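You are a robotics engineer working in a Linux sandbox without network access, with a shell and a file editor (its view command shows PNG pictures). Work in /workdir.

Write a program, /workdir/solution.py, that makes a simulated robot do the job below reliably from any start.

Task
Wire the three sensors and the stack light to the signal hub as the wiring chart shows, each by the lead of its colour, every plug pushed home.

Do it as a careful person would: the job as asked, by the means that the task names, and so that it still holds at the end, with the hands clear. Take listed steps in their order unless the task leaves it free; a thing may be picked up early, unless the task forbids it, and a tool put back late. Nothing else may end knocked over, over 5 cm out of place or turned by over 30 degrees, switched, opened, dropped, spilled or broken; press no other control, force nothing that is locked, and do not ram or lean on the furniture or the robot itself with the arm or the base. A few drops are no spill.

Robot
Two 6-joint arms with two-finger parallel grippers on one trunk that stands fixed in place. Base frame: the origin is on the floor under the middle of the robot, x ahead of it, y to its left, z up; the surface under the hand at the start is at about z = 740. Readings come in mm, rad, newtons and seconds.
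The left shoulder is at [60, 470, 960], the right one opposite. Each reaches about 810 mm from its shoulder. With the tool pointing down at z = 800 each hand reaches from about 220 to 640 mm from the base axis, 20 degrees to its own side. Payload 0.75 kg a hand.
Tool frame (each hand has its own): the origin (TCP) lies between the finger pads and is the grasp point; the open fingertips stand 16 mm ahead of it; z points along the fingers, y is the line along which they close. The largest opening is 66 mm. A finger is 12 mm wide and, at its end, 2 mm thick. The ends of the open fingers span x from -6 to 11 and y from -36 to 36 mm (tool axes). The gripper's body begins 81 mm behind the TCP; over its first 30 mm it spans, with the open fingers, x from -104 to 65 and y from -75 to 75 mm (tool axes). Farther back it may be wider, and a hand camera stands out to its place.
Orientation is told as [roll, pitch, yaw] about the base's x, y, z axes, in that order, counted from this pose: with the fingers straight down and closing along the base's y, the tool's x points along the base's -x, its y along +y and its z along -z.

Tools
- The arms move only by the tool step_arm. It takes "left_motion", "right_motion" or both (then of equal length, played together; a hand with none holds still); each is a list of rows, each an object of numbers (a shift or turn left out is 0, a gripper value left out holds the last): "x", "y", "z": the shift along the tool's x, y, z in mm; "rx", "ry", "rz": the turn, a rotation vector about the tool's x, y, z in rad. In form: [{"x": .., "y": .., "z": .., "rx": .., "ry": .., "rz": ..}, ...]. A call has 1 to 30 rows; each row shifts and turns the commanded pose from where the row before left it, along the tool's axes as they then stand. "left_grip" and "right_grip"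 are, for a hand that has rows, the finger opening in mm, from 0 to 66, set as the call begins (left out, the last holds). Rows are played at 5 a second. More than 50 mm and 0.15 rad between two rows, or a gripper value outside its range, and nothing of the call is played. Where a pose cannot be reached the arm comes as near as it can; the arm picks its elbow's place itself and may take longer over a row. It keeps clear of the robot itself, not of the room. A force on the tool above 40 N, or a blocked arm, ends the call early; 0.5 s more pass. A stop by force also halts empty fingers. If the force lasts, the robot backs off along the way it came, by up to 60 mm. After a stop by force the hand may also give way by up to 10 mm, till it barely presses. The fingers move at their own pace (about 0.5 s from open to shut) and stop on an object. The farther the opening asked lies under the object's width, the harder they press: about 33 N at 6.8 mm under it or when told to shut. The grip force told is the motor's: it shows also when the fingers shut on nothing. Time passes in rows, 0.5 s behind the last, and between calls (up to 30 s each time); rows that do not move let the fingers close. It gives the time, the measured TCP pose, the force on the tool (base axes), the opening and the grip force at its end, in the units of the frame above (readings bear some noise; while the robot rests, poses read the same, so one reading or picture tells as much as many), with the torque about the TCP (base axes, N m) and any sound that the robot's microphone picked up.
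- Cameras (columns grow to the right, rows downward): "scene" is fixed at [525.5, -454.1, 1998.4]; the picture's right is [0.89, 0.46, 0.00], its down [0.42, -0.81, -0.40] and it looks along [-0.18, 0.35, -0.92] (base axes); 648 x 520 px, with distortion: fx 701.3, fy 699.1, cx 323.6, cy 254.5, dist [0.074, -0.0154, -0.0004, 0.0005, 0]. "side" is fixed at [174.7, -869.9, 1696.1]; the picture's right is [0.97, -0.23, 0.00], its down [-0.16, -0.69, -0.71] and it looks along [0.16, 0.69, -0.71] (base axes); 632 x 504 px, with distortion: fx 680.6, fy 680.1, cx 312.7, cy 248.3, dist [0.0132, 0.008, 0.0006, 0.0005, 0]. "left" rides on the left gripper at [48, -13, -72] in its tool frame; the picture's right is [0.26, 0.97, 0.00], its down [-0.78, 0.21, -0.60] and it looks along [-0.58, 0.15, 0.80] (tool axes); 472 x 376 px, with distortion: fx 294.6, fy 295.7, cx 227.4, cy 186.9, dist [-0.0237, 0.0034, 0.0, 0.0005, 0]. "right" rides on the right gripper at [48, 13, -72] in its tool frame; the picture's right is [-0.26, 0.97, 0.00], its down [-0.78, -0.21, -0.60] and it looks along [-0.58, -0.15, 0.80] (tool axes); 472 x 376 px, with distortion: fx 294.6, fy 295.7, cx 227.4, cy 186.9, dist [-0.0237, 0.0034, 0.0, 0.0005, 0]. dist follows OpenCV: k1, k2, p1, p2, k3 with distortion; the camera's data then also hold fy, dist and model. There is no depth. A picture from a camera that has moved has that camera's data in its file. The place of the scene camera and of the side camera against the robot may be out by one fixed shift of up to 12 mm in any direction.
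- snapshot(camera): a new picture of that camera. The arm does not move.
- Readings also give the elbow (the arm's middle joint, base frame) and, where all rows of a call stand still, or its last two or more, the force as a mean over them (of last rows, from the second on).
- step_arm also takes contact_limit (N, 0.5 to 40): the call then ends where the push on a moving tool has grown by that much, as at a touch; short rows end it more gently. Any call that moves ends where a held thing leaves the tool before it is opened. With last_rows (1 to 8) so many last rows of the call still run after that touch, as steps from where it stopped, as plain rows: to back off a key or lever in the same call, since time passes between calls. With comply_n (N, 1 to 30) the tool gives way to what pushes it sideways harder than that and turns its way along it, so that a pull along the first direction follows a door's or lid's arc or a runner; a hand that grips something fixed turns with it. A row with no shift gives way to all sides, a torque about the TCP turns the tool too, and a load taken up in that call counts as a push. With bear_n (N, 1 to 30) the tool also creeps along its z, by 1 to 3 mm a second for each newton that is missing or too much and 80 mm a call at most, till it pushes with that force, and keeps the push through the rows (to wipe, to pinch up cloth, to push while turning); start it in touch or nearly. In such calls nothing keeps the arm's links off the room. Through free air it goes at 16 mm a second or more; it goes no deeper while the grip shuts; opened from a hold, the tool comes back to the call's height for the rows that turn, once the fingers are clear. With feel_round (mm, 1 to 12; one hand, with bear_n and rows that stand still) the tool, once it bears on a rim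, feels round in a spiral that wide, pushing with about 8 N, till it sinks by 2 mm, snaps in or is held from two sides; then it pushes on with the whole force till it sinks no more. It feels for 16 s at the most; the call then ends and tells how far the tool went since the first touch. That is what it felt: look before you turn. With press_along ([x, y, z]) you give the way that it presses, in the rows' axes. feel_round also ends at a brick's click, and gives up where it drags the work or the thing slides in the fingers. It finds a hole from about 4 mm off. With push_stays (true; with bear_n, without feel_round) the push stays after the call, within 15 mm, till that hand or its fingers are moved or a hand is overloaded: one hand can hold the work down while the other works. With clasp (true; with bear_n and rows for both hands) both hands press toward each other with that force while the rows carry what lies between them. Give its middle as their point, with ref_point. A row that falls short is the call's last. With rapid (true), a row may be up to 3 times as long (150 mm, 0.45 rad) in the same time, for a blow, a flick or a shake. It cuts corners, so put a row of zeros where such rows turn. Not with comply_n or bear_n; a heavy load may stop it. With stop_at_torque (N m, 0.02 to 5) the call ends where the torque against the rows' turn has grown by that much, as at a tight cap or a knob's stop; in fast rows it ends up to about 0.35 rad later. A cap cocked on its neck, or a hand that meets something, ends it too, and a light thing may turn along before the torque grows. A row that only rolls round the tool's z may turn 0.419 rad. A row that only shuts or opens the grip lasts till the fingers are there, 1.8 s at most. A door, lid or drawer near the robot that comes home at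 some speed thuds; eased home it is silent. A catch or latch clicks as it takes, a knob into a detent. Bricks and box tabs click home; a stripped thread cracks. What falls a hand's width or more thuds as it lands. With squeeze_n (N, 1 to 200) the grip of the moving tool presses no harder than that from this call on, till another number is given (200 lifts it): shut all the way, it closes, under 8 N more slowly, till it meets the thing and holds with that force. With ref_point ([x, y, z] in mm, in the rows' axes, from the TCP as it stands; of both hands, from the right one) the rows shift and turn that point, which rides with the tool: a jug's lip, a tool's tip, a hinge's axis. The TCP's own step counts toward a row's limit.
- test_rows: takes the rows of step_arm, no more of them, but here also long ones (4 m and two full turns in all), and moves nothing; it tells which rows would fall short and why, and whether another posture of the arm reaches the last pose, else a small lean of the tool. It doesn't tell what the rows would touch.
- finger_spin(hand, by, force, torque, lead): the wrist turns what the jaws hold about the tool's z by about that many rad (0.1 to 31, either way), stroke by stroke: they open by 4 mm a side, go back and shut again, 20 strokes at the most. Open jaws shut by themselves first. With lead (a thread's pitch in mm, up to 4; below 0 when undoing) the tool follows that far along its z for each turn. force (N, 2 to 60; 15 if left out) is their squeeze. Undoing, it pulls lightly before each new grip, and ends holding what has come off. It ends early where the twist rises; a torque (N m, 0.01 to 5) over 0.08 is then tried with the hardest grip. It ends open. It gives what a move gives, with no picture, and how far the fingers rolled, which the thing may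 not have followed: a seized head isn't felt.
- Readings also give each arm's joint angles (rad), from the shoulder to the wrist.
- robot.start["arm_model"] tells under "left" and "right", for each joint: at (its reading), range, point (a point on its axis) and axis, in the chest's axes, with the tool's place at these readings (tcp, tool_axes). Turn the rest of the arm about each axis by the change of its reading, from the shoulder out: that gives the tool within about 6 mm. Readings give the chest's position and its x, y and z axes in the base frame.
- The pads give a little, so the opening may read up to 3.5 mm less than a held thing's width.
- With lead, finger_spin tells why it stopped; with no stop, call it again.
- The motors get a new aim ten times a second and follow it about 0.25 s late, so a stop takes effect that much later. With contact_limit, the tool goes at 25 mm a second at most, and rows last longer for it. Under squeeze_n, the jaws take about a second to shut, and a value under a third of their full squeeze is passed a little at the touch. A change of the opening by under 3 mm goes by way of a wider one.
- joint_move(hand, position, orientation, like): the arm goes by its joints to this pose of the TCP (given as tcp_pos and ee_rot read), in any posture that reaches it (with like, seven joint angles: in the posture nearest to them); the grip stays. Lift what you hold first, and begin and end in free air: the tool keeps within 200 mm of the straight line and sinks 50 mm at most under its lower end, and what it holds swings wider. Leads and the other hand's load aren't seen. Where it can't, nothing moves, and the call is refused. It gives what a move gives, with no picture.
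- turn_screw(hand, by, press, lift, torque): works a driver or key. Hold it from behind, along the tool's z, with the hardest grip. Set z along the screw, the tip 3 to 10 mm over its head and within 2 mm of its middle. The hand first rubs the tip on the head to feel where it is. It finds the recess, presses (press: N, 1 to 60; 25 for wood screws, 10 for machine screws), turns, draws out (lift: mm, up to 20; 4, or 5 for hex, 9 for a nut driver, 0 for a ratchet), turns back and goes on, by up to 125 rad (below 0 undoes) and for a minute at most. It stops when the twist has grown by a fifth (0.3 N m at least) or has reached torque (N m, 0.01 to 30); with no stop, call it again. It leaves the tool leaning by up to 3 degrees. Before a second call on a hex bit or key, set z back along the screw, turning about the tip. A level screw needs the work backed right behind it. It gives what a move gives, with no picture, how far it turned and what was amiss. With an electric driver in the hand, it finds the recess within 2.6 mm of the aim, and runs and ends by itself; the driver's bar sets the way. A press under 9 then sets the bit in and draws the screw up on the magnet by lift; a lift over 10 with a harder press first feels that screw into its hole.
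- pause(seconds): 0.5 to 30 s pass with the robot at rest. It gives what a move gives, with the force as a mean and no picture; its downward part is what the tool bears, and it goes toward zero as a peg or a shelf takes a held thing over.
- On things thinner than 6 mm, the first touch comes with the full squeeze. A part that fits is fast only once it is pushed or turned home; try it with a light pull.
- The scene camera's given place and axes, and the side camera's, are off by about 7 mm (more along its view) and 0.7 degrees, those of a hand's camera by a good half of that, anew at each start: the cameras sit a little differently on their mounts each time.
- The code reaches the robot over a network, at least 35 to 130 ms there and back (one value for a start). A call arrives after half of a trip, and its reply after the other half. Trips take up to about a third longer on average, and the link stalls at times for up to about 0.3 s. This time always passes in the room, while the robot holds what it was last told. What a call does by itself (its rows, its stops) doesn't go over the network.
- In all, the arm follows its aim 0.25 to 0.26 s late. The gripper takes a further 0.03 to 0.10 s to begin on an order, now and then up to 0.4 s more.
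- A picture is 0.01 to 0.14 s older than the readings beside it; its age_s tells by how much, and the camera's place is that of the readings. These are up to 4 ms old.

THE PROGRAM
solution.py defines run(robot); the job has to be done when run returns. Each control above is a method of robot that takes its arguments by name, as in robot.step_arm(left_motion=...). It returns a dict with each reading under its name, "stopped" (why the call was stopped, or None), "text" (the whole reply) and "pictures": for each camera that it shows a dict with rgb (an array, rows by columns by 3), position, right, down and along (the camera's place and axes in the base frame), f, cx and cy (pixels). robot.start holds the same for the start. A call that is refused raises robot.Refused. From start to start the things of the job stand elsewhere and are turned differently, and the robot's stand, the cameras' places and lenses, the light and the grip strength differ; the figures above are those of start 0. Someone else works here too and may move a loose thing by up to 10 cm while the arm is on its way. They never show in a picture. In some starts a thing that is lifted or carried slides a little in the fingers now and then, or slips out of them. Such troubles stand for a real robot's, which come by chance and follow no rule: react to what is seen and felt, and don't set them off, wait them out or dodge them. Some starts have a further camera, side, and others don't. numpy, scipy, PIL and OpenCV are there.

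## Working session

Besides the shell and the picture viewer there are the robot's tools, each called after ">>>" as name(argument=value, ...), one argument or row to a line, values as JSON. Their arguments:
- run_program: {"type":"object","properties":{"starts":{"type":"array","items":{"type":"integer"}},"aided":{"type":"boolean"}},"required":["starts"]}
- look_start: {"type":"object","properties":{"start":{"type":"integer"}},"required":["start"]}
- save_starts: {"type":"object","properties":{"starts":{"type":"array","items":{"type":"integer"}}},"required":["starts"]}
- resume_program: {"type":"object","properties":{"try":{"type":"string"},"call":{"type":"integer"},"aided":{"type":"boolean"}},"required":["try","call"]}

Start 0 reads:
t: 0.0
left_tcp_pos: [318.3, 155.1, 1050.1]
left_ee_rot: [0.007, 0.005, 0.002]
left_ft_force: [0.1, 1.3, -0.8]
left_torque: [0.02, 0.0, 0.01]
left_finger_gap: 66.0
left_grip_force: 0.2
left_joint angles: [0.883, 0.169, 0.0, 1.388, 0.0, 1.593, 0.885]
left_elbow: [130.7, 383.8, 1245.5]
right_tcp_pos: [267.7, -111.5, 1089.1]
right_ee_rot: [-0.01, 0.003, 0.0]
right_ft_force: [1.1, 0.2, -0.2]
right_torque: [0.01, -0.04, 0.04]
right_finger_gap: 66.0
right_grip_force: 0.1
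right_joint angles: [1.047, 0.208, 0.0, 1.203, -0.002, 1.742, 1.045]
right_elbow: [118.3, -369.2, 1240.2]
chest position: [-0.0, -0.1, 959.9]
chest axes: [[1.0, 0.0, 0.0], [0.0, 1.0, 0.0], [0.0, 0.0, 1.0]]
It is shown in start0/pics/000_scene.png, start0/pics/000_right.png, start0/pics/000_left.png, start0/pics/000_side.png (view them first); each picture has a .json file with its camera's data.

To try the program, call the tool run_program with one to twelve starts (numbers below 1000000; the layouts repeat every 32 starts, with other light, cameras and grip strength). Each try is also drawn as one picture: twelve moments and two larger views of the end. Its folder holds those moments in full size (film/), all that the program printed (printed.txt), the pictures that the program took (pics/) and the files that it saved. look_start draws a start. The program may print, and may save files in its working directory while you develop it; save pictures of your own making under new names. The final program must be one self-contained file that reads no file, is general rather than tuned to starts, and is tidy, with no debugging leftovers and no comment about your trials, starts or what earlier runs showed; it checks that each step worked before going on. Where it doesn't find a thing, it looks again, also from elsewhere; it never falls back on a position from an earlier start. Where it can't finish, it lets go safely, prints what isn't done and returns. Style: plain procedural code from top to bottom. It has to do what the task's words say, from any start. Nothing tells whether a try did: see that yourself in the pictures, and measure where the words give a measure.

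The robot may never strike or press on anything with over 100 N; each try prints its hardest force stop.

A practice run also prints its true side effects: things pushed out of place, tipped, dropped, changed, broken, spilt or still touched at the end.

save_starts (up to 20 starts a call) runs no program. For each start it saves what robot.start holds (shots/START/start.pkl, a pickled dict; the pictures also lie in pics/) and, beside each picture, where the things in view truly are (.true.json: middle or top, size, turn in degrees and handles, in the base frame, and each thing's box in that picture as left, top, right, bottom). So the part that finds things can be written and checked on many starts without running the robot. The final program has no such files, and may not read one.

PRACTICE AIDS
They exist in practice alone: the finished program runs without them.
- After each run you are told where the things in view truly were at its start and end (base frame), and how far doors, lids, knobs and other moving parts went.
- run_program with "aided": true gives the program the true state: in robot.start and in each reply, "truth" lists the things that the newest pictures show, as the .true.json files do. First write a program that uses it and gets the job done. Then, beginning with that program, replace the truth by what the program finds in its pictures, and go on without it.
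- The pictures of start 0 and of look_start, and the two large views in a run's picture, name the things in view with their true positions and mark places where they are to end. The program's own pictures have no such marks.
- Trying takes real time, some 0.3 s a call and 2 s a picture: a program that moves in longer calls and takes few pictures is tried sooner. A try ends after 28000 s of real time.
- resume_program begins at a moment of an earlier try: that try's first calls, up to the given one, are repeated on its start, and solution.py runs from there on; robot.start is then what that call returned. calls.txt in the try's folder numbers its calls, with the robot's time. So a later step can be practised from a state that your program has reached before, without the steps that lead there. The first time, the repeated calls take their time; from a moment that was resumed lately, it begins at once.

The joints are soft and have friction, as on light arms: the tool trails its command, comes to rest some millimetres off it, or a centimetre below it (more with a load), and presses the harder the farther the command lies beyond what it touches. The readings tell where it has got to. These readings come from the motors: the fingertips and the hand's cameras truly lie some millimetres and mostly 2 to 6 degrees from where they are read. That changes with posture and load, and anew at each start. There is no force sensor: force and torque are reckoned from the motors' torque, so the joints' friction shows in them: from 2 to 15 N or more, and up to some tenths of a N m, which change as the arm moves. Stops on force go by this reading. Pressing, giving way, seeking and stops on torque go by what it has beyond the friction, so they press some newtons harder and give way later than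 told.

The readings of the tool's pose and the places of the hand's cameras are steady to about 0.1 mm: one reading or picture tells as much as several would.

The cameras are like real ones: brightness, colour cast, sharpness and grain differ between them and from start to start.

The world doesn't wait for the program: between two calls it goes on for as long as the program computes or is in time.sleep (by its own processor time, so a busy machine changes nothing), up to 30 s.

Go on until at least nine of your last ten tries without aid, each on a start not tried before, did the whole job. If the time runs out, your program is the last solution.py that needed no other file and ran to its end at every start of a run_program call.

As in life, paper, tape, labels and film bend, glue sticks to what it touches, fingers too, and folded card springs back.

```bash
cd /workdir; ls -laR . | head -50; cat start0/pics/*.json; nproc; free -g; python3 -V; pip list 2>/dev/null
```

```text
.:
total 16
drwxr-xr-x  4 agent agent 4096 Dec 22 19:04 .
drwxr-xr-x 22 root  root  4096 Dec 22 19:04 ..
drwxr-xr-x  2 agent agent 4096 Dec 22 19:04 pics
drwxr-xr-x  3 agent agent 4096 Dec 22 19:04 start0

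./pics:
total 8
drwxr-xr-x 2 agent agent 4096 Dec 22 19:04 .
drwxr-xr-x 4 agent agent 4096 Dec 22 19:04 ..

./start0:
total 12
drwxr-xr-x 3 agent agent 4096 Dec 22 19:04 .
drwxr-xr-x 4 agent agent 4096 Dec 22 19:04 ..
drwxr-xr-x 2 agent agent 4096 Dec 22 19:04 pics

./start0/pics:
total 1364
drwxr-xr-x 2 agent agent   4096 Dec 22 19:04 .
drwxr-xr-x 3 agent agent   4096 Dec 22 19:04 ..
-rw-r--r-- 1 agent agent    270 Jan  1  1970 000_left.json
-rw-r--r-- 1 agent agent 240661 Jan  1  1970 000_left.png
-rw-r--r-- 1 agent agent    273 Jan  1  1970 000_right.json
-rw-r--r-- 1 agent agent 244751 Jan  1  1970 000_right.png
-rw-r--r-- 1 agent agent    274 Jan  1  1970 000_scene.json
-rw-r--r-- 1 agent agent 476546 Jan  1  1970 000_scene.png
-rw-r--r-- 1 agent agent    269 Jan  1  1970 000_side.json
-rw-r--r-- 1 agent agent 402300 Jan  1  1970 000_side.png
{"position": [271.1, 141.2, 1123.0], "right": [-0.2575, 0.9662, 0.0082], "down": [0.7785, 0.2024, 0.5941], "along": [0.5724, 0.1593, -0.8043], "f": 294.6, "cx": 227.4, "cy": 186.9, "fy": 295.7, "dist": [-0.0237, 0.0034, 0.0, 0.0005, 0], "model": "radial", "age_s": 0.07}{"position": [220.0, -98.5, 1162.3], "right": [0.2553, 0.9668, -0.0103], "down": [0.7779, -0.1989, 0.5961], "along": [0.5743, -0.1602, -0.8028], "f": 294.6, "cx": 227.4, "cy": 186.9, "fy": 295.7, "dist": [-0.0237, 0.0034, 0.0, 0.0005, 0], "model": "radial", "age_s": 0.072}{"position": [525.5, -454.1, 1998.4], "right": [0.8865, 0.4628, 0.0], "down": [0.4247, -0.8135, -0.3973], "along": [-0.1839, 0.3522, -0.9177], "f": 701.3, "cx": 323.6, "cy": 254.5, "fy": 699.1, "dist": [0.074, -0.0154, -0.0004, 0.0005, 0], "model": "radial", "age_s": 0.096}{"position": [174.7, -869.9, 1696.1], "right": [0.9741, -0.226, 0.0], "down": [-0.1596, -0.6879, -0.708], "along": [0.16, 0.6897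, -0.7062], "f": 680.6, "cx": 312.7, "cy": 248.3, "fy": 680.1, "dist": [0.0132, 0.008, 0.0006, 0.0005, 0], "model": "radial", "age_s": 0.078}2
               total        used        free      shared  buff/cache   available
Mem:               3           0           3           0           0           3
Swap:              0           0           0
Python 3.13.15
```

View /workdir/start0/pics/000_scene.png

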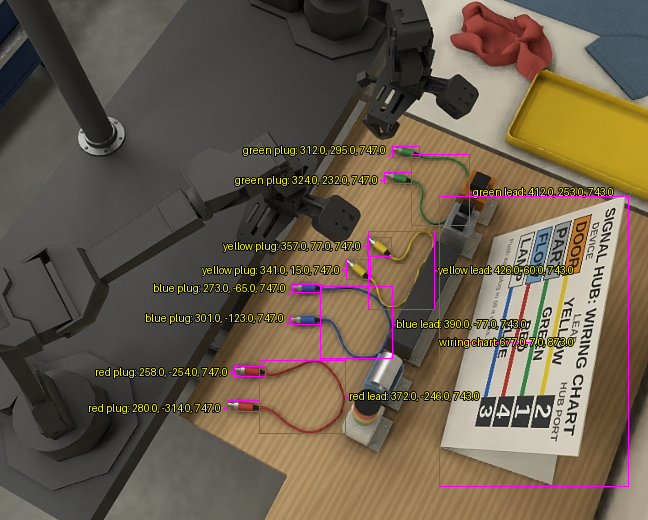

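View /workdir/start0/pics/000_right.png

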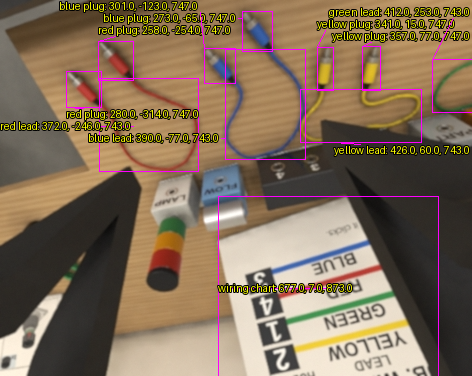

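View /workdir/start0/pics/000_left.png

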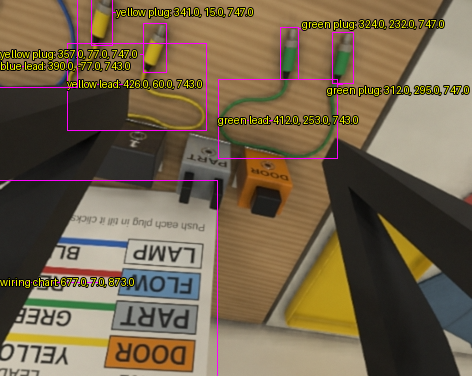

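View /workdir/start0/pics/000_side.png

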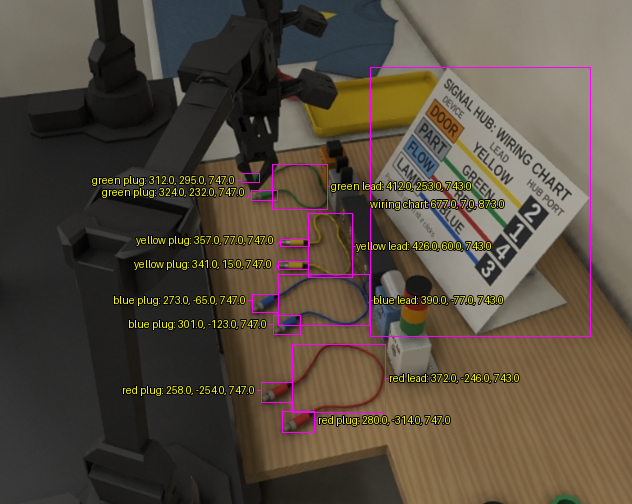

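>>> save_starts(
  starts=[0,1,2,3,4,5,6,7,8,9,10,11,12,13,14,15,16,17,18,19],
)

```text
shots/0: start.pkl, pics/000_scene.true.json, pics/000_right.true.json, pics/000_left.true.json, pics/000_side.true.json
shots/1: start.pkl, pics/000_scene.true.json, pics/000_right.true.json, pics/000_left.true.json, pics/000_side.true.json
shots/2: start.pkl, pics/000_scene.true.json, pics/000_right.true.json, pics/000_left.true.json, pics/000_side.true.json
shots/3: start.pkl, pics/000_scene.true.json, pics/000_right.true.json, pics/000_left.true.json, pics/000_side.true.json
shots/4: start.pkl, pics/000_scene.true.json, pics/000_right.true.json, pics/000_left.true.json, pics/000_side.true.json
shots/5: start.pkl, pics/000_scene.true.json, pics/000_right.true.json, pics/000_left.true.json, pics/000_side.true.json
shots/6: start.pkl, pics/000_scene.true.json, pics/000_right.true.json, pics/000_left.true.json, pics/000_side.true.json
shots/7: start.pkl, pics/000_scene.true.json, pics/000_right.true.json, pics/000_left.true.json, pics/000_side.true.json
shots/8: start.pkl, pics/000_scene.true.json, pics/000_right.true.json, pics/000_left.true.json, pics/000_side.true.json
shots/9: start.pkl, pics/000_scene.true.json, pics/000_right.true.json, pics/000_left.true.json, pics/000_side.true.json
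shots/10: start.pkl, pics/000_scene.true.json, pics/000_right.true.json, pics/000_left.true.json, pics/000_side.true.json
shots/11: start.pkl, pics/000_scene.true.json, pics/000_right.true.json, pics/000_left.true.json, pics/000_side.true.json
shots/12: start.pkl, pics/000_scene.true.json, pics/000_right.true.json, pics/000_left.true.json, pics/000_side.true.json
shots/13: start.pkl, pics/000_scene.true.json, pics/000_right.true.json, pics/000_left.true.json, pics/000_side.true.json
shots/14: start.pkl, pics/000_scene.true.json, pics/000_right.true.json, pics/000_left.true.json, pics/000_side.true.json
shots/15: start.pkl, pics/000_scene.true.json, pics/000_right.true.json, pics/000_left.true.json, pics/000_side.true.json
shots/16: start.pkl, pics/000_scene.true.json, pics/000_right.true.json, pics/000_left.true.json, pics/000_side.true.json
shots/17: start.pkl, pics/000_scene.true.json, pics/000_right.true.json, pics/000_left.true.json, pics/000_side.true.json
shots/18: start.pkl, pics/000_scene.true.json, pics/000_right.true.json, pics/000_left.true.json, pics/000_side.true.json
shots/19: start.pkl, pics/000_scene.true.json, pics/000_right.true.json, pics/000_left.true.json, pics/000_side.true.json
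```

```bash
cd /workdir; python3 -c "
import numpy, scipy, cv2, PIL
print(numpy.__version__, scipy.__version__, cv2.__version__, PIL.__version__)
"; python3 -m pip list 2>/dev/null; fc-list | head -20; which gcc g++
```

```text
2.3.5 1.16.1 4.12.0 12.3.0bash: fc-list: command not found
which: no gcc in (/usr/local/sbin:/usr/local/bin:/usr/sbin:/usr/bin:/sbin:/bin)
which: no g++ in (/usr/local/sbin:/usr/local/bin:/usr/sbin:/usr/bin:/sbin:/bin)
```

```bash
cd /workdir; ls -la shots/0 shots/0/pics; cat shots/0/pics/000_scene.true.json; python3 -c "
import pickle
d=pickle.load(open('shots/0/start.pkl','rb'))
for k,v in d.items():
    if k=='pictures':
        for c,p in v.items():
            print(c,{a:(b if a!='rgb' else b.shape) for a,b in p.items()})
    else: print(k,repr(v))
"
```

```text
shots/0:
total 2980
drwxr-xr-x  3 agent agent    4096 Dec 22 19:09 .
drwxr-xr-x 22 agent agent    4096 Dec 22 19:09 ..
drwxr-xr-x  2 agent agent    4096 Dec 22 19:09 pics
-rw-r--r--  1 agent agent 3036721 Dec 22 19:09 start.pkl

shots/0/pics:
total 1364
drwxr-xr-x 2 agent agent   4096 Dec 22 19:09 .
drwxr-xr-x 3 agent agent   4096 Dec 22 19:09 ..
-rw-r--r-- 1 agent agent    270 Jan  1  1970 000_left.json
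-rw-r--r-- 1 agent agent 237445 Jan  1  1970 000_left.png
-rw-r--r-- 1 agent agent   2226 Jan  1  1970 000_left.true.json
-rw-r--r-- 1 agent agent    273 Jan  1  1970 000_right.json
-rw-r--r-- 1 agent agent 235643 Jan  1  1970 000_right.png
-rw-r--r-- 1 agent agent   2309 Jan  1  1970 000_right.true.json
-rw-r--r-- 1 agent agent    274 Jan  1  1970 000_scene.json
-rw-r--r-- 1 agent agent 476160 Jan  1  1970 000_scene.png
-rw-r--r-- 1 agent agent   2385 Jan  1  1970 000_scene.true.json
-rw-r--r-- 1 agent agent    269 Jan  1  1970 000_side.json
-rw-r--r-- 1 agent agent 400556 Jan  1  1970 000_side.png
-rw-r--r-- 1 agent agent   2384 Jan  1  1970 000_side.true.json
{"time_s": 0.0, "things": [{"name": "yellow lead", "centre": [426.0, 60.0, 743.0], "corners": [[367.0, 8.0, 747.0], [433.0, -24.0, 742.0], [444.0, 141.0, 742.0], [420.0, 146.0, 742.0]], "top_z": 747.0, "box": [368, 231, 434, 309]}, {"name": "yellow plug", "centre": [357.0, 77.0, 747.0], "size": [15.0, 15.0, 56.0], "yaw": 76.0, "tilt": 90, "foot_top_z": [740.0, 755.0], "box": [367, 237, 391, 256]}, {"name": "yellow plug", "centre": [341.0, 15.0, 747.0], "size": [15.0, 15.0, 56.0], "yaw": 76.0, "tilt": 90, "foot_top_z": [740.0, 755.0], "box": [346, 259, 370, 279]}, {"name": "green lead", "centre": [412.0, 253.0, 743.0], "corners": [[338.0, 300.0, 747.0], [407.0, 179.0, 742.0], [448.0, 187.0, 742.0], [435.0, 319.0, 742.0]], "top_z": 747.0, "box": [411, 154, 469, 225]}, {"name": "green plug", "centre": [312.0, 295.0, 747.0], "size": [15.0, 15.0, 56.0], "yaw": 101.0, "tilt": 90, "foot_top_z": [740.0, 755.0], "box": [392, 146, 419, 157]}, {"name": "green plug", "centre": [324.0, 232.0, 747.0], "size": [15.0, 15.0, 56.0], "yaw": 101.0, "tilt": 90, "foot_top_z": [740.0, 755.0], "box": [384, 172, 411, 183]}, {"name": "red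 lead", "centre": [372.0, -246.0, 743.0], "corners": [[282.0, -245.0, 747.0], [304.0, -305.0, 747.0], [437.0, -248.0, 742.0], [368.0, -180.0, 742.0]], "top_z": 747.0, "box": [259, 360, 345, 433]}, {"name": "red plug", "centre": [258.0, -254.0, 747.0], "size": [15.0, 15.0, 56.0], "yaw": 110.0, "tilt": 90, "foot_top_z": [740.0, 755.0], "box": [234, 366, 265, 376]}, {"name": "red plug", "centre": [280.0, -314.0, 747.0], "size": [15.0, 15.0, 56.0], "yaw": 110.0, "tilt": 90, "foot_top_z": [740.0, 755.0], "box": [227, 400, 259, 411]}, {"name": "blue lead", "centre": [390.0, -77.0, 743.0], "corners": [[296.0, -54.0, 747.0], [400.0, -140.0, 742.0], [451.0, -116.0, 742.0], [397.0, -20.0, 742.0]], "top_z": 747.0, "box": [320, 286, 392, 358]}, {"name": "blue plug", "centre": [273.0, -65.0, 747.0], "size": [15.0, 15.0, 56.0], "yaw": 116.0, "tilt": 90, "foot_top_z": [740.0, 755.0], "box": [292, 284, 321, 292]}, {"name": "blue plug", "centre": [301.0, -123.0, 747.0], "size": [15.0, 15.0, 56.0], "yaw": 116.0, "tilt": 90, "foot_top_z": [740.0, 755.0], "box": [290, 315, 320, 324]}, {"name": "wiring chart", "centre": [677.0, 7.0, 873.0], "size": [420.0, 193.0, 265.0], "yaw": -81.0, "tilt": 0, "foot_top_z": [740.0, 1005.0], "box": [439, 196, 628, 486]}]}stopped None
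text 't: 0.0\nleft_tcp_pos: [318.3, 155.1, 1050.1]\nleft_ee_rot: [0.007, 0.005, 0.002]\nleft_ft_force: [0.1, 1.3, -0.8]\nleft_torque: [0.02, 0.0, 0.01]\nleft_finger_gap: 66.0\nleft_grip_force: 0.2\nleft_joint angles: [0.883, 0.169, 0.0, 1.388, 0.0, 1.593, 0.885]\nleft_elbow: [130.7, 383.8, 1245.5]\nright_tcp_pos: [267.7, -111.5, 1089.1]\nright_ee_rot: [-0.01, 0.003, 0.0]\nright_ft_force: [1.1, 0.2, -0.2]\nright_torque: [0.01, -0.04, 0.04]\nright_finger_gap: 66.0\nright_grip_force: 0.1\nright_joint angles: [1.047, 0.208, 0.0, 1.203, -0.002, 1.742, 1.045]\nright_elbow: [118.3, -369.2, 1240.2]\nchest position: [-0.0, -0.1, 959.9]\nchest axes: [[1.0, 0.0, 0.0], [0.0, 1.0, 0.0], [0.0, 0.0, 1.0]]'
t 0.0
left_tcp_pos [318.3, 155.1, 1050.1]
left_ee_rot [0.007, 0.005, 0.002]
left_ft_force [0.1, 1.3, -0.8]
left_torque [0.02, 0.0, 0.01]
left_finger_gap 66.0
left_grip_force 0.2
left_joint angles [0.883, 0.169, 0.0, 1.388, 0.0, 1.593, 0.885]
left_elbow [130.7, 383.8, 1245.5]
right_tcp_pos [267.7, -111.5, 1089.1]
right_ee_rot [-0.01, 0.003, 0.0]
right_ft_force [1.1, 0.2, -0.2]
right_torque [0.01, -0.04, 0.04]
right_finger_gap 66.0
right_grip_force 0.1
right_joint angles [1.047, 0.208, 0.0, 1.203, -0.002, 1.742, 1.045]
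right_elbow [118.3, -369.2, 1240.2]
chest position [-0.0, -0.1, 959.9]
chest axes [[1.0, 0.0, 0.0], [0.0, 1.0, 0.0], [0.0, 0.0, 1.0]]
scene {'position': array([ 525.5, -454.1, 1998.4]), 'right': array([0.8865, 0.4628, 0.    ]), 'down': array([ 0.4247, -0.8135, -0.3973]), 'along': array([-0.1839,  0.3522, -0.9177]), 'f': 701.3, 'cx': 323.6, 'cy': 254.5, 'fy': 699.1, 'dist': array([ 0.074 , -0.0154, -0.0004,  0.0005,  0.    ]), 'model': 'radial', 'age_s': 0.096, 'rgb': (520, 648, 3)}
right {'position': array([ 220. ,  -98.5, 1162.3]), 'right': array([ 0.2553,  0.9668, -0.0103]), 'down': array([ 0.7779, -0.1989,  0.5961]), 'along': array([ 0.5743, -0.1602, -0.8028]), 'f': 294.6, 'cx': 227.4, 'cy': 186.9, 'fy': 295.7, 'dist': array([-0.0237,  0.0034,  0.    ,  0.0005,  0.    ]), 'model': 'radial', 'age_s': 0.072, 'rgb': (376, 472, 3)}
left {'position': array([ 271.1,  141.2, 1123. ]), 'right': array([-0.2575,  0.9662,  0.0082]), 'down': array([0.7785, 0.2024, 0.5941]), 'along': array([ 0.5724,  0.1593, -0.8043]), 'f': 294.6, 'cx': 227.4, 'cy': 186.9, 'fy': 295.7, 'dist': array([-0.0237,  0.0034,  0.    ,  0.0005,  0.    ]), 'model': 'radial', 'age_s': 0.07, 'rgb': (376, 472, 3)}
side {'position': array([ 174.7, -869.9, 1696.1]), 'right': array([ 0.9741, -0.226 ,  0.    ]), 'down': array([-0.1596, -0.6879, -0.708 ]), 'along': array([ 0.16  ,  0.6897, -0.7062]), 'f': 680.6, 'cx': 312.7, 'cy': 248.3, 'fy': 680.1, 'dist': array([0.0132, 0.008 , 0.0006, 0.0005, 0.    ]), 'model': 'radial', 'age_s': 0.078, 'rgb': (504, 632, 3)}
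arm_model {'left': {'at': [0.88366, 0.16965, 0.0, 1.38701, 0.00017, 1.59418, 0.88453], 'range': [[-3.05433, 3.05433], [-1.81514, 1.22173], [0.0, 0.0], [0.03491, 3.10669], [-3.05433, 3.05433], [-1.8326, 2.19911], [-3.05433, 3.05433]], 'point': [[60.0, 470.0, -48.0], [60.0, 470.0, 0.0], [60.0, 470.0, 0.0], [129.4, 385.5, 285.6], [256.2, 230.9, 288.5], [319.6, 153.6, 289.9], [319.0, 154.3, 185.1]], 'axis': [[0.0, 0.0, -1.0], [0.7731, 0.6343, 0.0], [0.0, 0.0, 0.0], [0.7731, 0.6343, 0.0], [-0.6342, 0.773, -0.0142], [0.7731, 0.6343, -0.0001], [0.006, -0.0071, 1.0]], 'slides': [False, False, False, False, False, False, False], 'tcp': [318.5, 155.0, 90.1], 'tool_axes': [[-1.0, -0.0016, 0.0051], [-0.0016, 1.0, 0.0071], [-0.0052, 0.0071, -1.0]]}, 'right': {'at': [1.0465, 0.20787, 0.0, 1.20323, -0.00157, 1.74114, 1.04475], 'range': [[-3.05433, 3.05433], [-1.81514, 1.22173], [0.0, 0.0], [0.03491, 3.10669], [-3.05433, 3.05433], [-1.8326, 2.19911], [-3.05433, 3.05433]], 'point': [[60.0, -470.0, -48.1], [60.0, -470.0, 0.0], [60.0, -470.0, 0.0], [120.2, -366.0, 281.3], [219.0, -195.0, 313.1], [268.4, -109.5, 329.0], [268.0, -110.6, 224.2]], 'axis': [[0.0, 0.0, 1.0], [-0.8657, 0.5005, 0.0], [0.0, 0.0, 0.0], [-0.8657, 0.5005, 0.0], [0.4942, 0.8547, 0.1591], [-0.8656, 0.5008, -0.0015], [-0.004, -0.0099, -0.9999]], 'slides': [False, False, False, False, False, False, False], 'tcp': [267.7, -111.5, 129.2], 'tool_axes': [[-1.0, -0.0007, 0.0032], [-0.0007, 1.0, -0.0099], [-0.0032, -0.0099, -0.9999]]}}
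```

>>> save_starts(
  starts=[20,21,22,23,24,25,26,27,28,29,30,31,32,33,34,35],
)

```text
shots/20: start.pkl, pics/000_scene.true.json, pics/000_right.true.json, pics/000_left.true.json, pics/000_side.true.json
shots/21: start.pkl, pics/000_scene.true.json, pics/000_right.true.json, pics/000_left.true.json, pics/000_side.true.json
shots/22: start.pkl, pics/000_scene.true.json, pics/000_right.true.json, pics/000_left.true.json, pics/000_side.true.json
shots/23: start.pkl, pics/000_scene.true.json, pics/000_right.true.json, pics/000_left.true.json, pics/000_side.true.json
shots/24: start.pkl, pics/000_scene.true.json, pics/000_right.true.json, pics/000_left.true.json, pics/000_side.true.json
shots/25: start.pkl, pics/000_scene.true.json, pics/000_right.true.json, pics/000_left.true.json, pics/000_side.true.json
shots/26: start.pkl, pics/000_scene.true.json, pics/000_right.true.json, pics/000_left.true.json, pics/000_side.true.json
shots/27: start.pkl, pics/000_scene.true.json, pics/000_right.true.json, pics/000_left.true.json, pics/000_side.true.json
shots/28: start.pkl, pics/000_scene.true.json, pics/000_right.true.json, pics/000_left.true.json, pics/000_side.true.json
shots/29: start.pkl, pics/000_scene.true.json, pics/000_right.true.json, pics/000_left.true.json, pics/000_side.true.json
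shots/30: start.pkl, pics/000_scene.true.json, pics/000_right.true.json, pics/000_left.true.json, pics/000_side.true.json
shots/31: start.pkl, pics/000_scene.true.json, pics/000_right.true.json, pics/000_left.true.json, pics/000_side.true.json
shots/32: start.pkl, pics/000_scene.true.json, pics/000_right.true.json, pics/000_left.true.json, pics/000_side.true.json
shots/33: start.pkl, pics/000_scene.true.json, pics/000_right.true.json, pics/000_left.true.json, pics/000_side.true.json
shots/34: start.pkl, pics/000_scene.true.json, pics/000_right.true.json, pics/000_left.true.json, pics/000_side.true.json
shots/35: start.pkl, pics/000_scene.true.json, pics/000_right.true.json, pics/000_left.true.json, pics/000_side.true.json
```

```bash
cd /workdir; mkdir -p v; cat > mont.py <<'E'
import sys,cv2,numpy as np
def mont(files,cols,out,cell=(640,512),labels=None):
    ims=[]
    for i,f in enumerate(files):
        im=cv2.imread(f) if isinstance(f,str) else f
        s=min(cell[0]/im.shape[1],cell[1]/im.shape[0])
        im=cv2.resize(im,None,fx=s,fy=s,interpolation=cv2.INTER_AREA if s<1 else cv2.INTER_CUBIC)
        c=np.zeros((cell[1],cell[0],3),np.uint8); h,w=min(im.shape[0],cell[1]),min(im.shape[1],cell[0]); c[:h,:w]=im[:h,:w]
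        t=labels[i] if labels else (f[-28:] if isinstance(f,str) else str(i))
        cv2.putText(c,t,(3,14),0,0.5,(0,0,0),3);cv2.putText(c,t,(3,14),0,0.5,(0,255,255),1)
        ims.append(c)
    while len(ims)%cols: ims.append(np.zeros_like(ims[0]))
    cv2.imwrite(out,np.vstack([np.hstack(ims[i:i+cols]) for i in range(0,len(ims),cols)]))
if __name__=='__main__':
    mont(sys.argv[3:],int(sys.argv[2]),sys.argv[1])
E
python3 mont.py v/a.png 3 shots/{1,2,3,4,5,6}/pics/000_scene.png; python3 mont.py v/b.png 3 shots/{7,8,9,10,11,12}/pics/000_scene.png
python3 -c "
import pickle,json
for s in range(36):
    d=pickle.load(open(f'shots/{s}/start.pkl','rb'))
    t=json.load(open(f'shots/{s}/pics/000_scene.true.json'))['things']
    ch=[x for x in t if x['name']=='wiring chart']
    p=d['pictures']
    print(s,list(p),d['chest position'],d['left_tcp_pos'],d['right_tcp_pos'],p['scene']['position'],p['scene']['rgb'].shape,p['left']['rgb'].shape,p['left']['f'],[(c['centre'],c['yaw'],c['size']) for c in ch],len(t))
"
```

```text
0 ['scene', 'right', 'left', 'side'] [-0.0, -0.1, 959.9] [318.3, 155.1, 1050.1] [267.7, -111.5, 1089.1] [ 525.5 -454.1 1998.4] (520, 648, 3) (376, 472, 3) 294.6 [([677.0, 7.0, 873.0], -81.0, [420.0, 193.0, 265.0])] 13
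1 ['scene', 'right', 'left', 'side'] [0.1, -0.1, 960.1] [350.8, 47.8, 1022.7] [343.4, -238.8, 1090.0] [  53.2 -799.4 1098.2] (520, 648, 3) (376, 472, 3) 294.6 [] 12
2 ['scene', 'right', 'left', 'side'] [-0.0, 0.1, 960.2] [340.7, 98.0, 1033.4] [316.9, -158.6, 1069.2] [  57.2  678.7 1124.4] (520, 648, 3) (376, 472, 3) 294.6 [] 12
3 ['scene', 'right', 'left', 'side'] [-0.1, 0.1, 960.1] [339.4, 102.2, 1037.3] [299.3, -190.0, 1083.2] [ 136.6 -728.8 1126.2] (520, 648, 3) (376, 472, 3) 294.6 [([729.0, 27.0, 873.0], -92.0, [420.0, 193.0, 265.0])] 13
4 ['scene', 'right', 'left', 'side'] [-0.0, -0.1, 960.2] [327.3, 136.4, 1038.8] [318.4, -155.6, 1052.1] [ 435.7 -200.3 1739.6] (520, 648, 3) (376, 472, 3) 294.6 [] 12
5 ['scene', 'right', 'left', 'side'] [-0.0, 0.0, 960.0] [282.9, 65.3, 1072.1] [316.9, -158.7, 1047.9] [ 176.2 -828.3 1051.5] (520, 648, 3) (376, 472, 3) 294.6 [([625.0, 62.0, 873.0], -82.0, [420.0, 193.0, 265.0])] 13
6 ['scene', 'right', 'left', 'side'] [0.1, -0.3, 960.0] [283.3, 63.4, 1051.7] [260.9, -126.9, 1096.7] [ 122.5 -781.6 1104.3] (520, 648, 3) (376, 472, 3) 294.6 [] 12
7 ['scene', 'right', 'left', 'side'] [0.1, 0.0, 960.0] [365.4, 203.1, 1035.0] [344.4, -81.4, 985.4] [ 208.3 -725.  1119.1] (520, 648, 3) (376, 472, 3) 294.6 [([695.0, 152.0, 873.0], -83.0, [420.0, 193.0, 265.0])] 13
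8 ['scene', 'right', 'left', 'side'] [0.1, 0.1, 960.0] [310.5, 171.0, 1055.0] [371.3, -192.3, 1010.3] [ 136.4 -803.2 1082.7] (520, 648, 3) (376, 472, 3) 294.6 [([658.0, -64.0, 873.0], -72.0, [420.0, 193.0, 265.0])] 14
9 ['scene', 'right', 'left', 'side'] [-0.0, -0.1, 959.9] [347.6, 67.8, 1020.9] [296.8, -193.2, 1108.7] [ 632.6  281.7 2022.8] (520, 648, 3) (376, 472, 3) 294.6 [([735.0, -44.0, 873.0], -98.0, [420.0, 193.0, 265.0])] 13
10 ['scene', 'right', 'left', 'side'] [0.2, -0.0, 960.0] [277.8, 84.4, 1060.7] [307.4, -176.3, 1061.5] [ 449.7  135.2 1751.7] (520, 648, 3) (376, 472, 3) 294.6 [] 12
11 ['scene', 'right', 'left', 'side'] [-0.0, -0.1, 960.0] [336.0, 111.8, 1019.6] [306.3, -177.9, 1105.5] [ 126.1 -793.7 1218. ] (520, 648, 3) (376, 472, 3) 294.6 [([654.0, -188.0, 873.0], -89.0, [420.0, 193.0, 265.0])] 13
12 ['scene', 'right', 'left', 'side'] [-0.2, -0.0, 959.8] [383.6, 166.8, 986.2] [322.4, -146.4, 1013.3] [ 178.8 -787.3 1072. ] (520, 648, 3) (376, 472, 3) 294.6 [([670.0, 61.0, 873.0], -88.0, [420.0, 193.0, 265.0])] 13
13 ['scene', 'right', 'left', 'side'] [0.1, -0.0, 959.9] [385.1, 163.9, 986.0] [314.5, -163.2, 1064.4] [ 398.3  144.7 2108.8] (520, 648, 3) (376, 472, 3) 294.6 [([655.0, -69.0, 873.0], -84.0, [420.0, 193.0, 265.0])] 13
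14 ['scene', 'right', 'left', 'side'] [-0.1, 0.1, 960.0] [343.3, 87.4, 984.6] [329.0, -258.8, 1114.0] [ 112.9 -667.6 1364. ] (520, 648, 3) (376, 472, 3) 294.6 [] 12
15 ['scene', 'right', 'left', 'side'] [0.1, 0.1, 959.9] [310.8, 171.1, 1103.2] [344.5, -80.7, 984.8] [ 226.5 -728.4 1074.8] (520, 648, 3) (376, 472, 3) 294.6 [([678.0, -73.0, 873.0], -92.0, [420.0, 193.0, 265.0])] 13
16 ['scene', 'right', 'left', 'side'] [-0.1, -0.0, 959.9] [331.4, 124.2, 1013.3] [335.5, -112.5, 1032.4] [ 287.6 -704.8 1273.4] (520, 648, 3) (376, 472, 3) 294.6 [] 12
17 ['scene', 'right', 'left', 'side'] [-0.1, -0.0, 960.1] [369.2, 198.0, 1031.4] [346.4, -72.1, 1011.0] [ 212.2  768.9 1184.8] (520, 648, 3) (376, 472, 3) 294.6 [([721.0, 134.0, 873.0], -89.0, [420.0, 193.0, 265.0])] 13
18 ['scene', 'right', 'left', 'side'] [-0.0, -0.0, 960.0] [355.4, 314.3, 1074.6] [343.9, -84.2, 1013.5] [ 450.2   85.2 1719.2] (520, 648, 3) (376, 472, 3) 294.6 [([682.0, 59.0, 873.0], -100.0, [420.0, 193.0, 265.0])] 13
19 ['scene', 'right', 'left', 'side'] [0.0, -0.0, 960.0] [313.0, 165.6, 1101.7] [315.0, -162.5, 1056.7] [  45.3 -652.3 1315.2] (520, 648, 3) (376, 472, 3) 294.6 [([625.0, -137.0, 873.0], -97.0, [420.0, 193.0, 265.0])] 13
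20 ['scene', 'right', 'left', 'side'] [0.1, -0.1, 960.0] [331.0, 126.7, 985.9] [262.5, -123.5, 1095.0] [ 239.7 -754.7 1190.4] (520, 648, 3) (376, 472, 3) 294.6 [] 12
21 ['scene', 'right', 'left', 'side'] [-0.1, -0.0, 960.0] [333.9, 119.2, 986.0] [274.9, -92.2, 1055.7] [  76.2 -687.3 1093.1] (520, 648, 3) (376, 472, 3) 294.6 [] 12
22 ['scene', 'right', 'left', 'side'] [0.1, 0.2, 960.1] [337.4, 106.5, 1012.6] [352.5, -225.1, 1075.5] [ 123.1 -761.4 1211.2] (520, 648, 3) (376, 472, 3) 294.6 [([657.0, -41.0, 873.0], -90.0, [420.0, 193.0, 265.0])] 13
23 ['scene', 'right', 'left', 'side'] [0.2, 0.2, 960.1] [308.3, 174.0, 1083.5] [346.2, -73.9, 984.6] [ 103.6  677.1 1335.4] (520, 648, 3) (376, 472, 3) 294.6 [([736.0, 86.0, 873.0], -86.0, [420.0, 193.0, 265.0])] 13
24 ['scene', 'right', 'left', 'side'] [0.2, -0.0, 960.1] [264.2, 121.2, 1089.6] [381.0, -171.9, 986.0] [  58.4  976.8 1505.9] (520, 648, 3) (376, 472, 3) 294.6 [] 12
25 ['scene', 'right', 'left', 'side'] [0.0, 0.0, 959.9] [344.3, 237.2, 1081.7] [345.5, -78.1, 985.4] [ 132.2 -722.3 1077.5] (520, 648, 3) (376, 472, 3) 294.6 [([664.0, 47.0, 873.0], -88.0, [420.0, 193.0, 265.0])] 13
26 ['scene', 'right', 'left', 'side'] [0.0, -0.2, 960.0] [298.3, 191.2, 1113.1] [341.4, -93.8, 985.5] [  94.8  670.3 1346.8] (520, 648, 3) (376, 472, 3) 294.6 [] 12
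27 ['scene', 'right', 'left', 'side'] [-0.1, -0.2, 960.1] [334.3, 115.5, 1018.2] [372.0, -191.2, 1010.3] [ 169.7 -802.4 1154.8] (520, 648, 3) (376, 472, 3) 294.6 [([638.0, -16.0, 873.0], -81.0, [420.0, 193.0, 265.0])] 13
28 ['scene', 'right', 'left', 'side'] [0.0, -0.1, 960.0] [344.1, 84.3, 985.4] [312.9, -165.3, 1074.2] [ 152.7 -813.9 1089.9] (520, 648, 3) (376, 472, 3) 294.6 [([654.0, -3.0, 873.0], -86.0, [420.0, 193.0, 265.0])] 13
29 ['scene', 'right', 'left', 'side'] [0.1, 0.0, 960.0] [335.1, 115.2, 1029.8] [334.4, -115.8, 986.3] [ 550.   136.3 1725.6] (520, 648, 3) (376, 472, 3) 294.6 [([746.0, -117.0, 873.0], -106.0, [420.0, 193.0, 265.0])] 13
30 ['scene', 'right', 'left', 'side'] [0.0, -0.0, 960.1] [270.0, 107.0, 1071.7] [367.9, -198.4, 1031.4] [ 315.3 -826.1 1073.4] (520, 648, 3) (376, 472, 3) 294.6 [] 12
31 ['scene', 'right', 'left', 'side'] [0.1, -0.1, 959.9] [323.0, 146.2, 1052.5] [262.7, -122.5, 1085.8] [ 114.1 -765.  1118.2] (520, 648, 3) (376, 472, 3) 294.6 [] 12
32 ['scene', 'right', 'left', 'side'] [-0.1, 0.1, 960.0] [335.9, 112.4, 1051.6] [268.3, -109.8, 1072.7] [ 440.1   84.3 2091.7] (520, 648, 3) (376, 472, 3) 294.6 [([677.0, 7.0, 873.0], -81.0, [420.0, 193.0, 265.0])] 13
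33 ['scene', 'right', 'left', 'side'] [-0.0, 0.0, 960.1] [352.1, 35.5, 983.6] [437.8, -352.8, 1016.5] [  94.4  -96.1 1686.3] (520, 648, 3) (376, 472, 3) 294.6 [([749.0, -122.0, 873.0], -80.0, [420.0, 193.0, 265.0])] 14
34 ['scene', 'right', 'left', 'side'] [-0.1, -0.1, 959.9] [333.1, 120.5, 985.6] [312.8, -166.7, 1091.1] [ 194.7 -694.9 1343.2] (520, 648, 3) (376, 472, 3) 294.6 [] 12
35 ['scene', 'right', 'left', 'side'] [-0.1, -0.2, 960.1] [339.2, 102.4, 985.2] [360.9, -212.1, 1022.2] [  94.4  297.1 1994.7] (520, 648, 3) (376, 472, 3) 294.6 [([729.0, 28.0, 873.0], -92.0, [420.0, 193.0, 265.0])] 13
```

View /workdir/v/a.png

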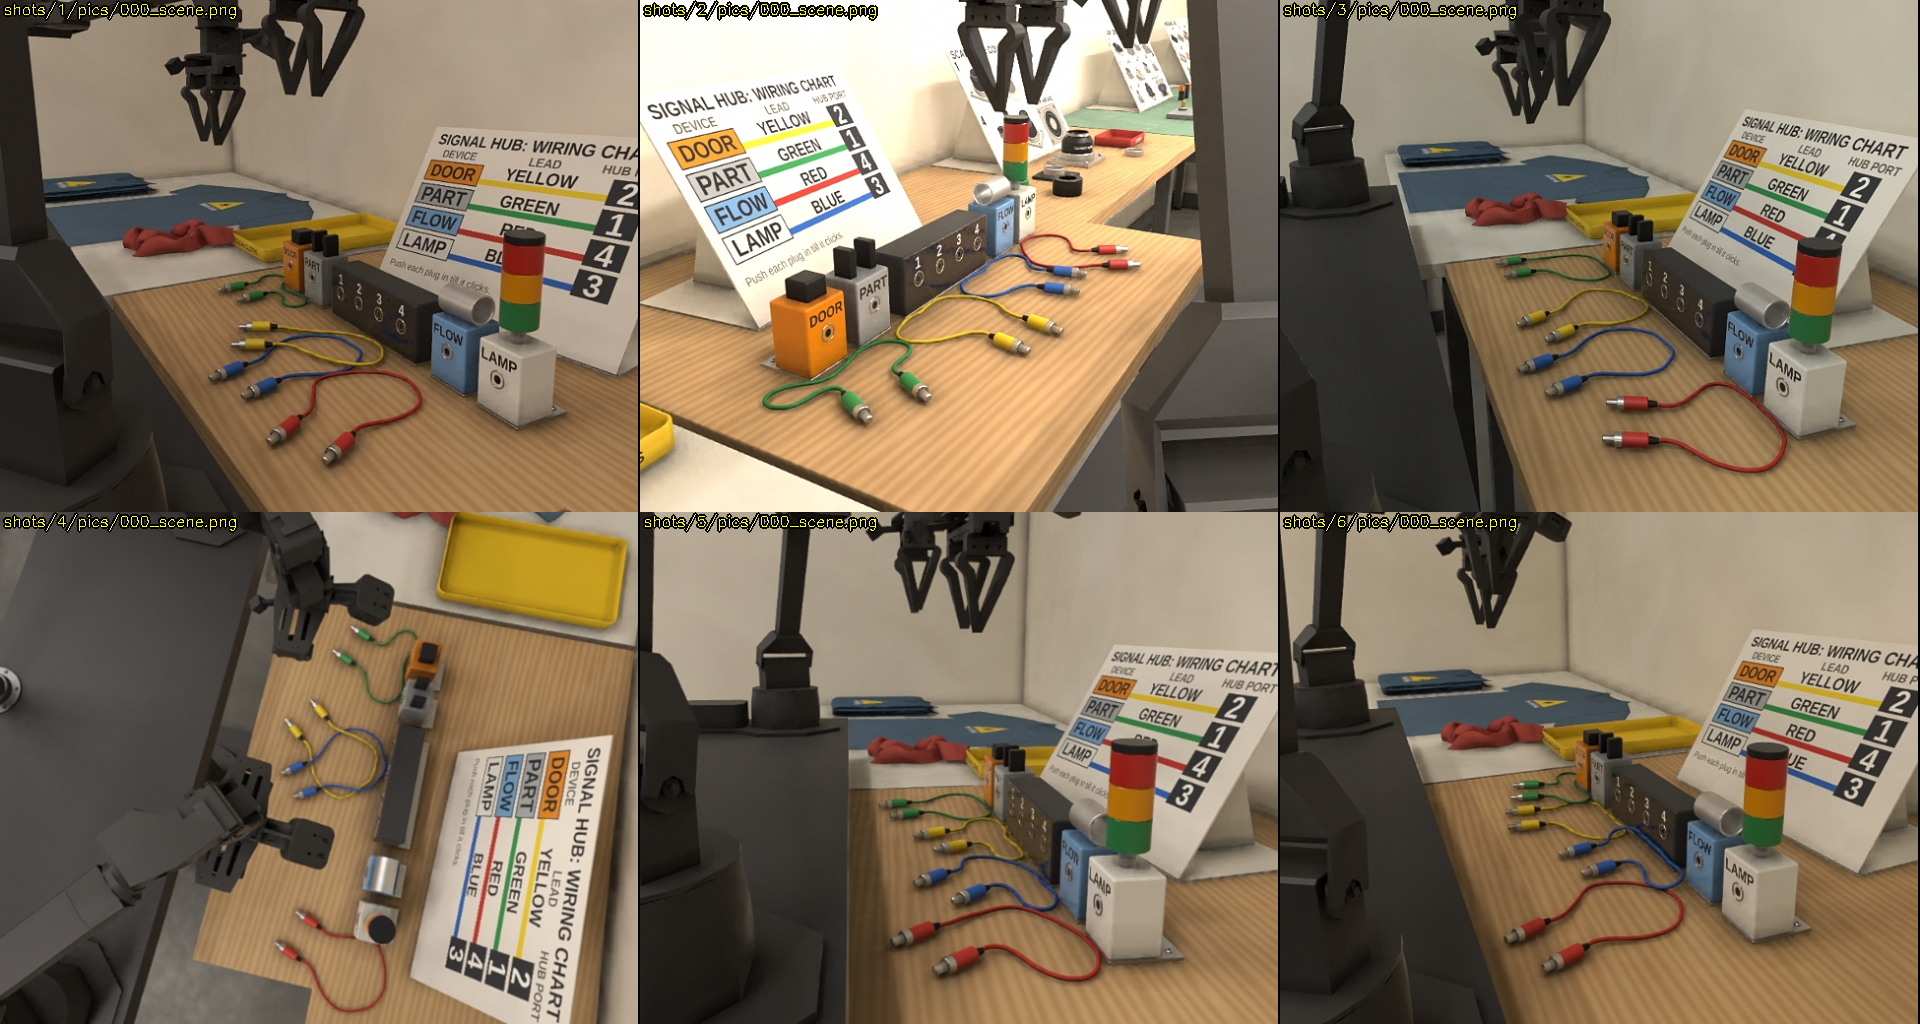

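```bash
cd /workdir; python3 mont.py v/c.png 3 shots/{13,14,15,16,17,18}/pics/000_scene.png;  python3 mont.py v/d.png 3 shots/{19,20,21,22,23,24}/pics/000_scene.png; python3 mont.py v/e.png 3 shots/{25,26,27,28,29,30}/pics/000_scene.png
python3 -c "
import pickle,json
for s in range(36):
    t=json.load(open(f'shots/{s}/pics/000_scene.true.json'))['things']
    print(s,' '.join(f\"{x['name'][0]}{int(x['centre'][0])},{int(x['centre'][1])},{int(x['centre'][2])}/{int(x['yaw'])}\" for x in t if 'plug' in x['name']), [x['name'] for x in t if 'plug' not in x['name'] and 'lead' not in x['name'] and 'chart' not in x['name']])
"
```

```text
0 y357,77,747/76 y341,15,747/76 g312,295,747/101 g324,232,747/101 r258,-254,747/110 r280,-314,747/110 b273,-65,747/116 b301,-123,747/116 []
1 y384,6,747/59 y352,-49,747/59 g420,194,747/97 g427,131,747/97 r298,-264,747/119 r329,-320,747/119 b296,-108,747/105 b313,-170,747/105 []
2 y362,58,747/78 y349,-5,747/78 g431,244,747/64 g404,187,747/64 r331,-240,747/123 r366,-293,747/123 b375,-113,747/102 b388,-176,747/102 []
3 y324,31,747/113 y349,-28,747/113 g348,280,747/91 g349,217,747/91 r371,-216,747/65 r345,-274,747/65 b298,-95,747/106 b315,-157,747/106 []
4 y354,123,748/52 y315,73,747/51 g402,301,747/67 g378,242,747/67 r422,-269,747/69 r399,-328,747/69 b332,-3,748/127 b367,-43,747/121 []
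5 y292,42,747/109 y313,-19,747/109 g252,202,747/102 g265,140,747/102 r239,-254,747/121 r272,-309,747/121 b273,-120,747/124 b308,-173,747/124 []
6 y328,114,747/81 y318,51,747/81 g370,235,747/73 g352,174,747/73 r248,-225,747/110 r270,-285,747/110 b360,-58,747/99 b370,-121,747/99 []
7 y334,186,747/60 y301,131,747/60 g297,394,747/82 g288,330,747/82 r294,-187,747/58 r260,-241,747/58 b279,11,747/87 b276,-53,747/87 []
8 y245,161,747/118 y275,104,747/118 g277,325,747/54 g240,273,747/54 r330,-223,747/66 r305,-282,747/66 b303,-72,747/63 b274,-129,747/63 ['knurled clamp ring']
9 y274,83,747/123 y309,29,747/123 g311,256,747/67 g286,198,747/67 r379,-268,747/86 r375,-332,747/86 b297,-71,747/80 b287,-134,747/80 []
10 y381,25,747/128 y414,-26,747/124 g415,209,747/117 g444,152,747/117 r291,-276,747/81 r282,-339,747/81 b305,-42,747/128 b344,-93,747/127 []
11 y338,29,747/127 y376,-22,747/127 g390,205,747/54 g353,153,747/54 r258,-266,747/75 r242,-327,747/75 b301,-101,747/59 b268,-156,747/59 []
12 y343,115,747/74 y326,54,747/74 g346,225,747/75 g330,163,747/75 r385,-237,747/63 r357,-294,747/63 b253,-72,747/111 b277,-131,747/111 []
13 y299,57,747/61 y265,2,748/61 g296,332,747/110 g318,272,747/110 r261,-170,747/92 r264,-234,747/92 b204,-65,747/108 b224,-125,747/109 []
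14 y382,-14,747/93 y385,-77,747/93 g425,180,747/61 g394,125,747/61 r389,-292,747/109 r410,-353,747/109 b380,-135,747/101 b391,-197,747/101 []
15 y265,194,747/83 y257,131,747/83 g297,395,747/92 g299,331,747/92 r289,-134,747/84 r282,-198,747/84 b268,1,747/91 b269,-63,747/91 []
16 y334,104,747/118 y364,48,747/118 g421,336,747/120 g453,281,747/120 r385,-170,747/120 r417,-225,747/120 b486,-63,747/89 b485,-126,747/89 []
17 y354,102,747/97 y362,38,747/97 g378,305,747/61 g347,249,747/61 r438,-201,747/57 r404,-255,747/57 b411,-33,747/96 b418,-97,747/96 []
18 y281,252,747/66 y262,185,747/67 g359,400,747/88 g357,336,747/88 r387,-70,747/86 r383,-134,747/86 b261,22,747/126 b299,-30,747/127 []
19 y219,147,747/117 y248,90,747/117 g320,268,747/123 g354,214,747/123 r316,-186,747/76 r300,-248,747/76 b278,-58,747/69 b256,-117,747/69 []
20 y411,128,747/93 y414,64,747/93 g430,259,747/54 g393,207,747/54 r404,-230,747/111 r427,-289,747/111 b401,-58,747/116 b428,-116,747/116 []
21 y325,100,747/108 y344,39,747/108 g341,301,747/129 g381,252,747/129 r418,-178,747/90 r417,-242,747/90 b337,-88,747/62 b308,-145,747/62 []
22 y276,93,747/75 y260,31,747/75 g311,236,747/123 g346,182,747/123 r326,-282,748/108 r347,-342,747/109 b245,-177,747/91 b246,-241,747/91 []
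23 y269,218,747/106 y286,157,747/106 g353,335,747/66 g326,278,747/65 r344,-226,747/59 r310,-280,747/59 b250,4,747/127 b289,-47,747/127 []
24 y303,148,747/88 y301,84,747/88 g352,338,747/83 g344,275,747/83 r343,-268,747/66 r317,-327,747/66 b365,-82,747/75 b349,-143,747/75 []
25 y305,156,747/59 y272,101,747/59 g305,305,747/61 g275,249,747/61 r367,-203,747/82 r359,-267,747/82 b312,-35,747/110 b334,-95,747/110 []
26 y299,102,747/83 y292,38,747/83 g232,267,747/95 g238,204,747/95 r337,-124,747/78 r324,-187,747/78 b294,-16,747/120 b326,-71,747/120 []
27 y276,52,747/58 y242,-2,747/58 g261,297,747/101 g273,234,747/101 r241,-209,747/115 r267,-267,747/115 b310,-90,747/59 b277,-145,747/59 []
28 y305,24,747/64 y277,-33,747/64 g344,276,747/78 g331,213,747/78 r348,-293,747/90 r348,-357,747/90 b278,-122,747/103 b292,-184,747/103 []
29 y425,144,747/105 y442,82,747/105 g416,336,747/101 g428,273,747/101 r359,-188,747/128 r398,-238,747/128 b299,-46,747/108 b319,-107,747/108 []
30 y422,148,747/115 y449,90,747/115 g427,301,747/128 g466,250,747/128 r475,-271,747/56 r439,-324,747/56 b404,-100,747/79 b392,-162,747/79 []
31 y345,83,747/89 y344,19,747/89 g378,340,747/66 g352,282,747/66 r348,-272,747/105 r365,-334,747/105 b345,-79,747/96 b352,-142,747/96 []
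32 y357,77,747/76 y341,15,747/76 g312,295,747/101 g324,232,747/101 r258,-254,747/110 r280,-314,747/110 b273,-65,747/116 b301,-123,747/116 []
33 y384,5,747/59 y351,-49,747/59 g420,194,747/97 g427,131,747/97 r298,-265,747/119 r329,-320,747/119 b296,-108,747/105 b313,-170,747/105 ['knurled clamp ring']
34 y362,58,747/78 y349,-5,747/78 g431,244,747/64 g404,187,747/64 r331,-240,747/123 r366,-293,747/123 b375,-113,747/102 b388,-176,747/102 []
35 y324,31,747/113 y349,-28,747/113 g347,280,747/91 g349,217,747/91 r371,-216,747/65 r345,-274,747/65 b298,-95,747/106 b315,-156,747/106 []
```

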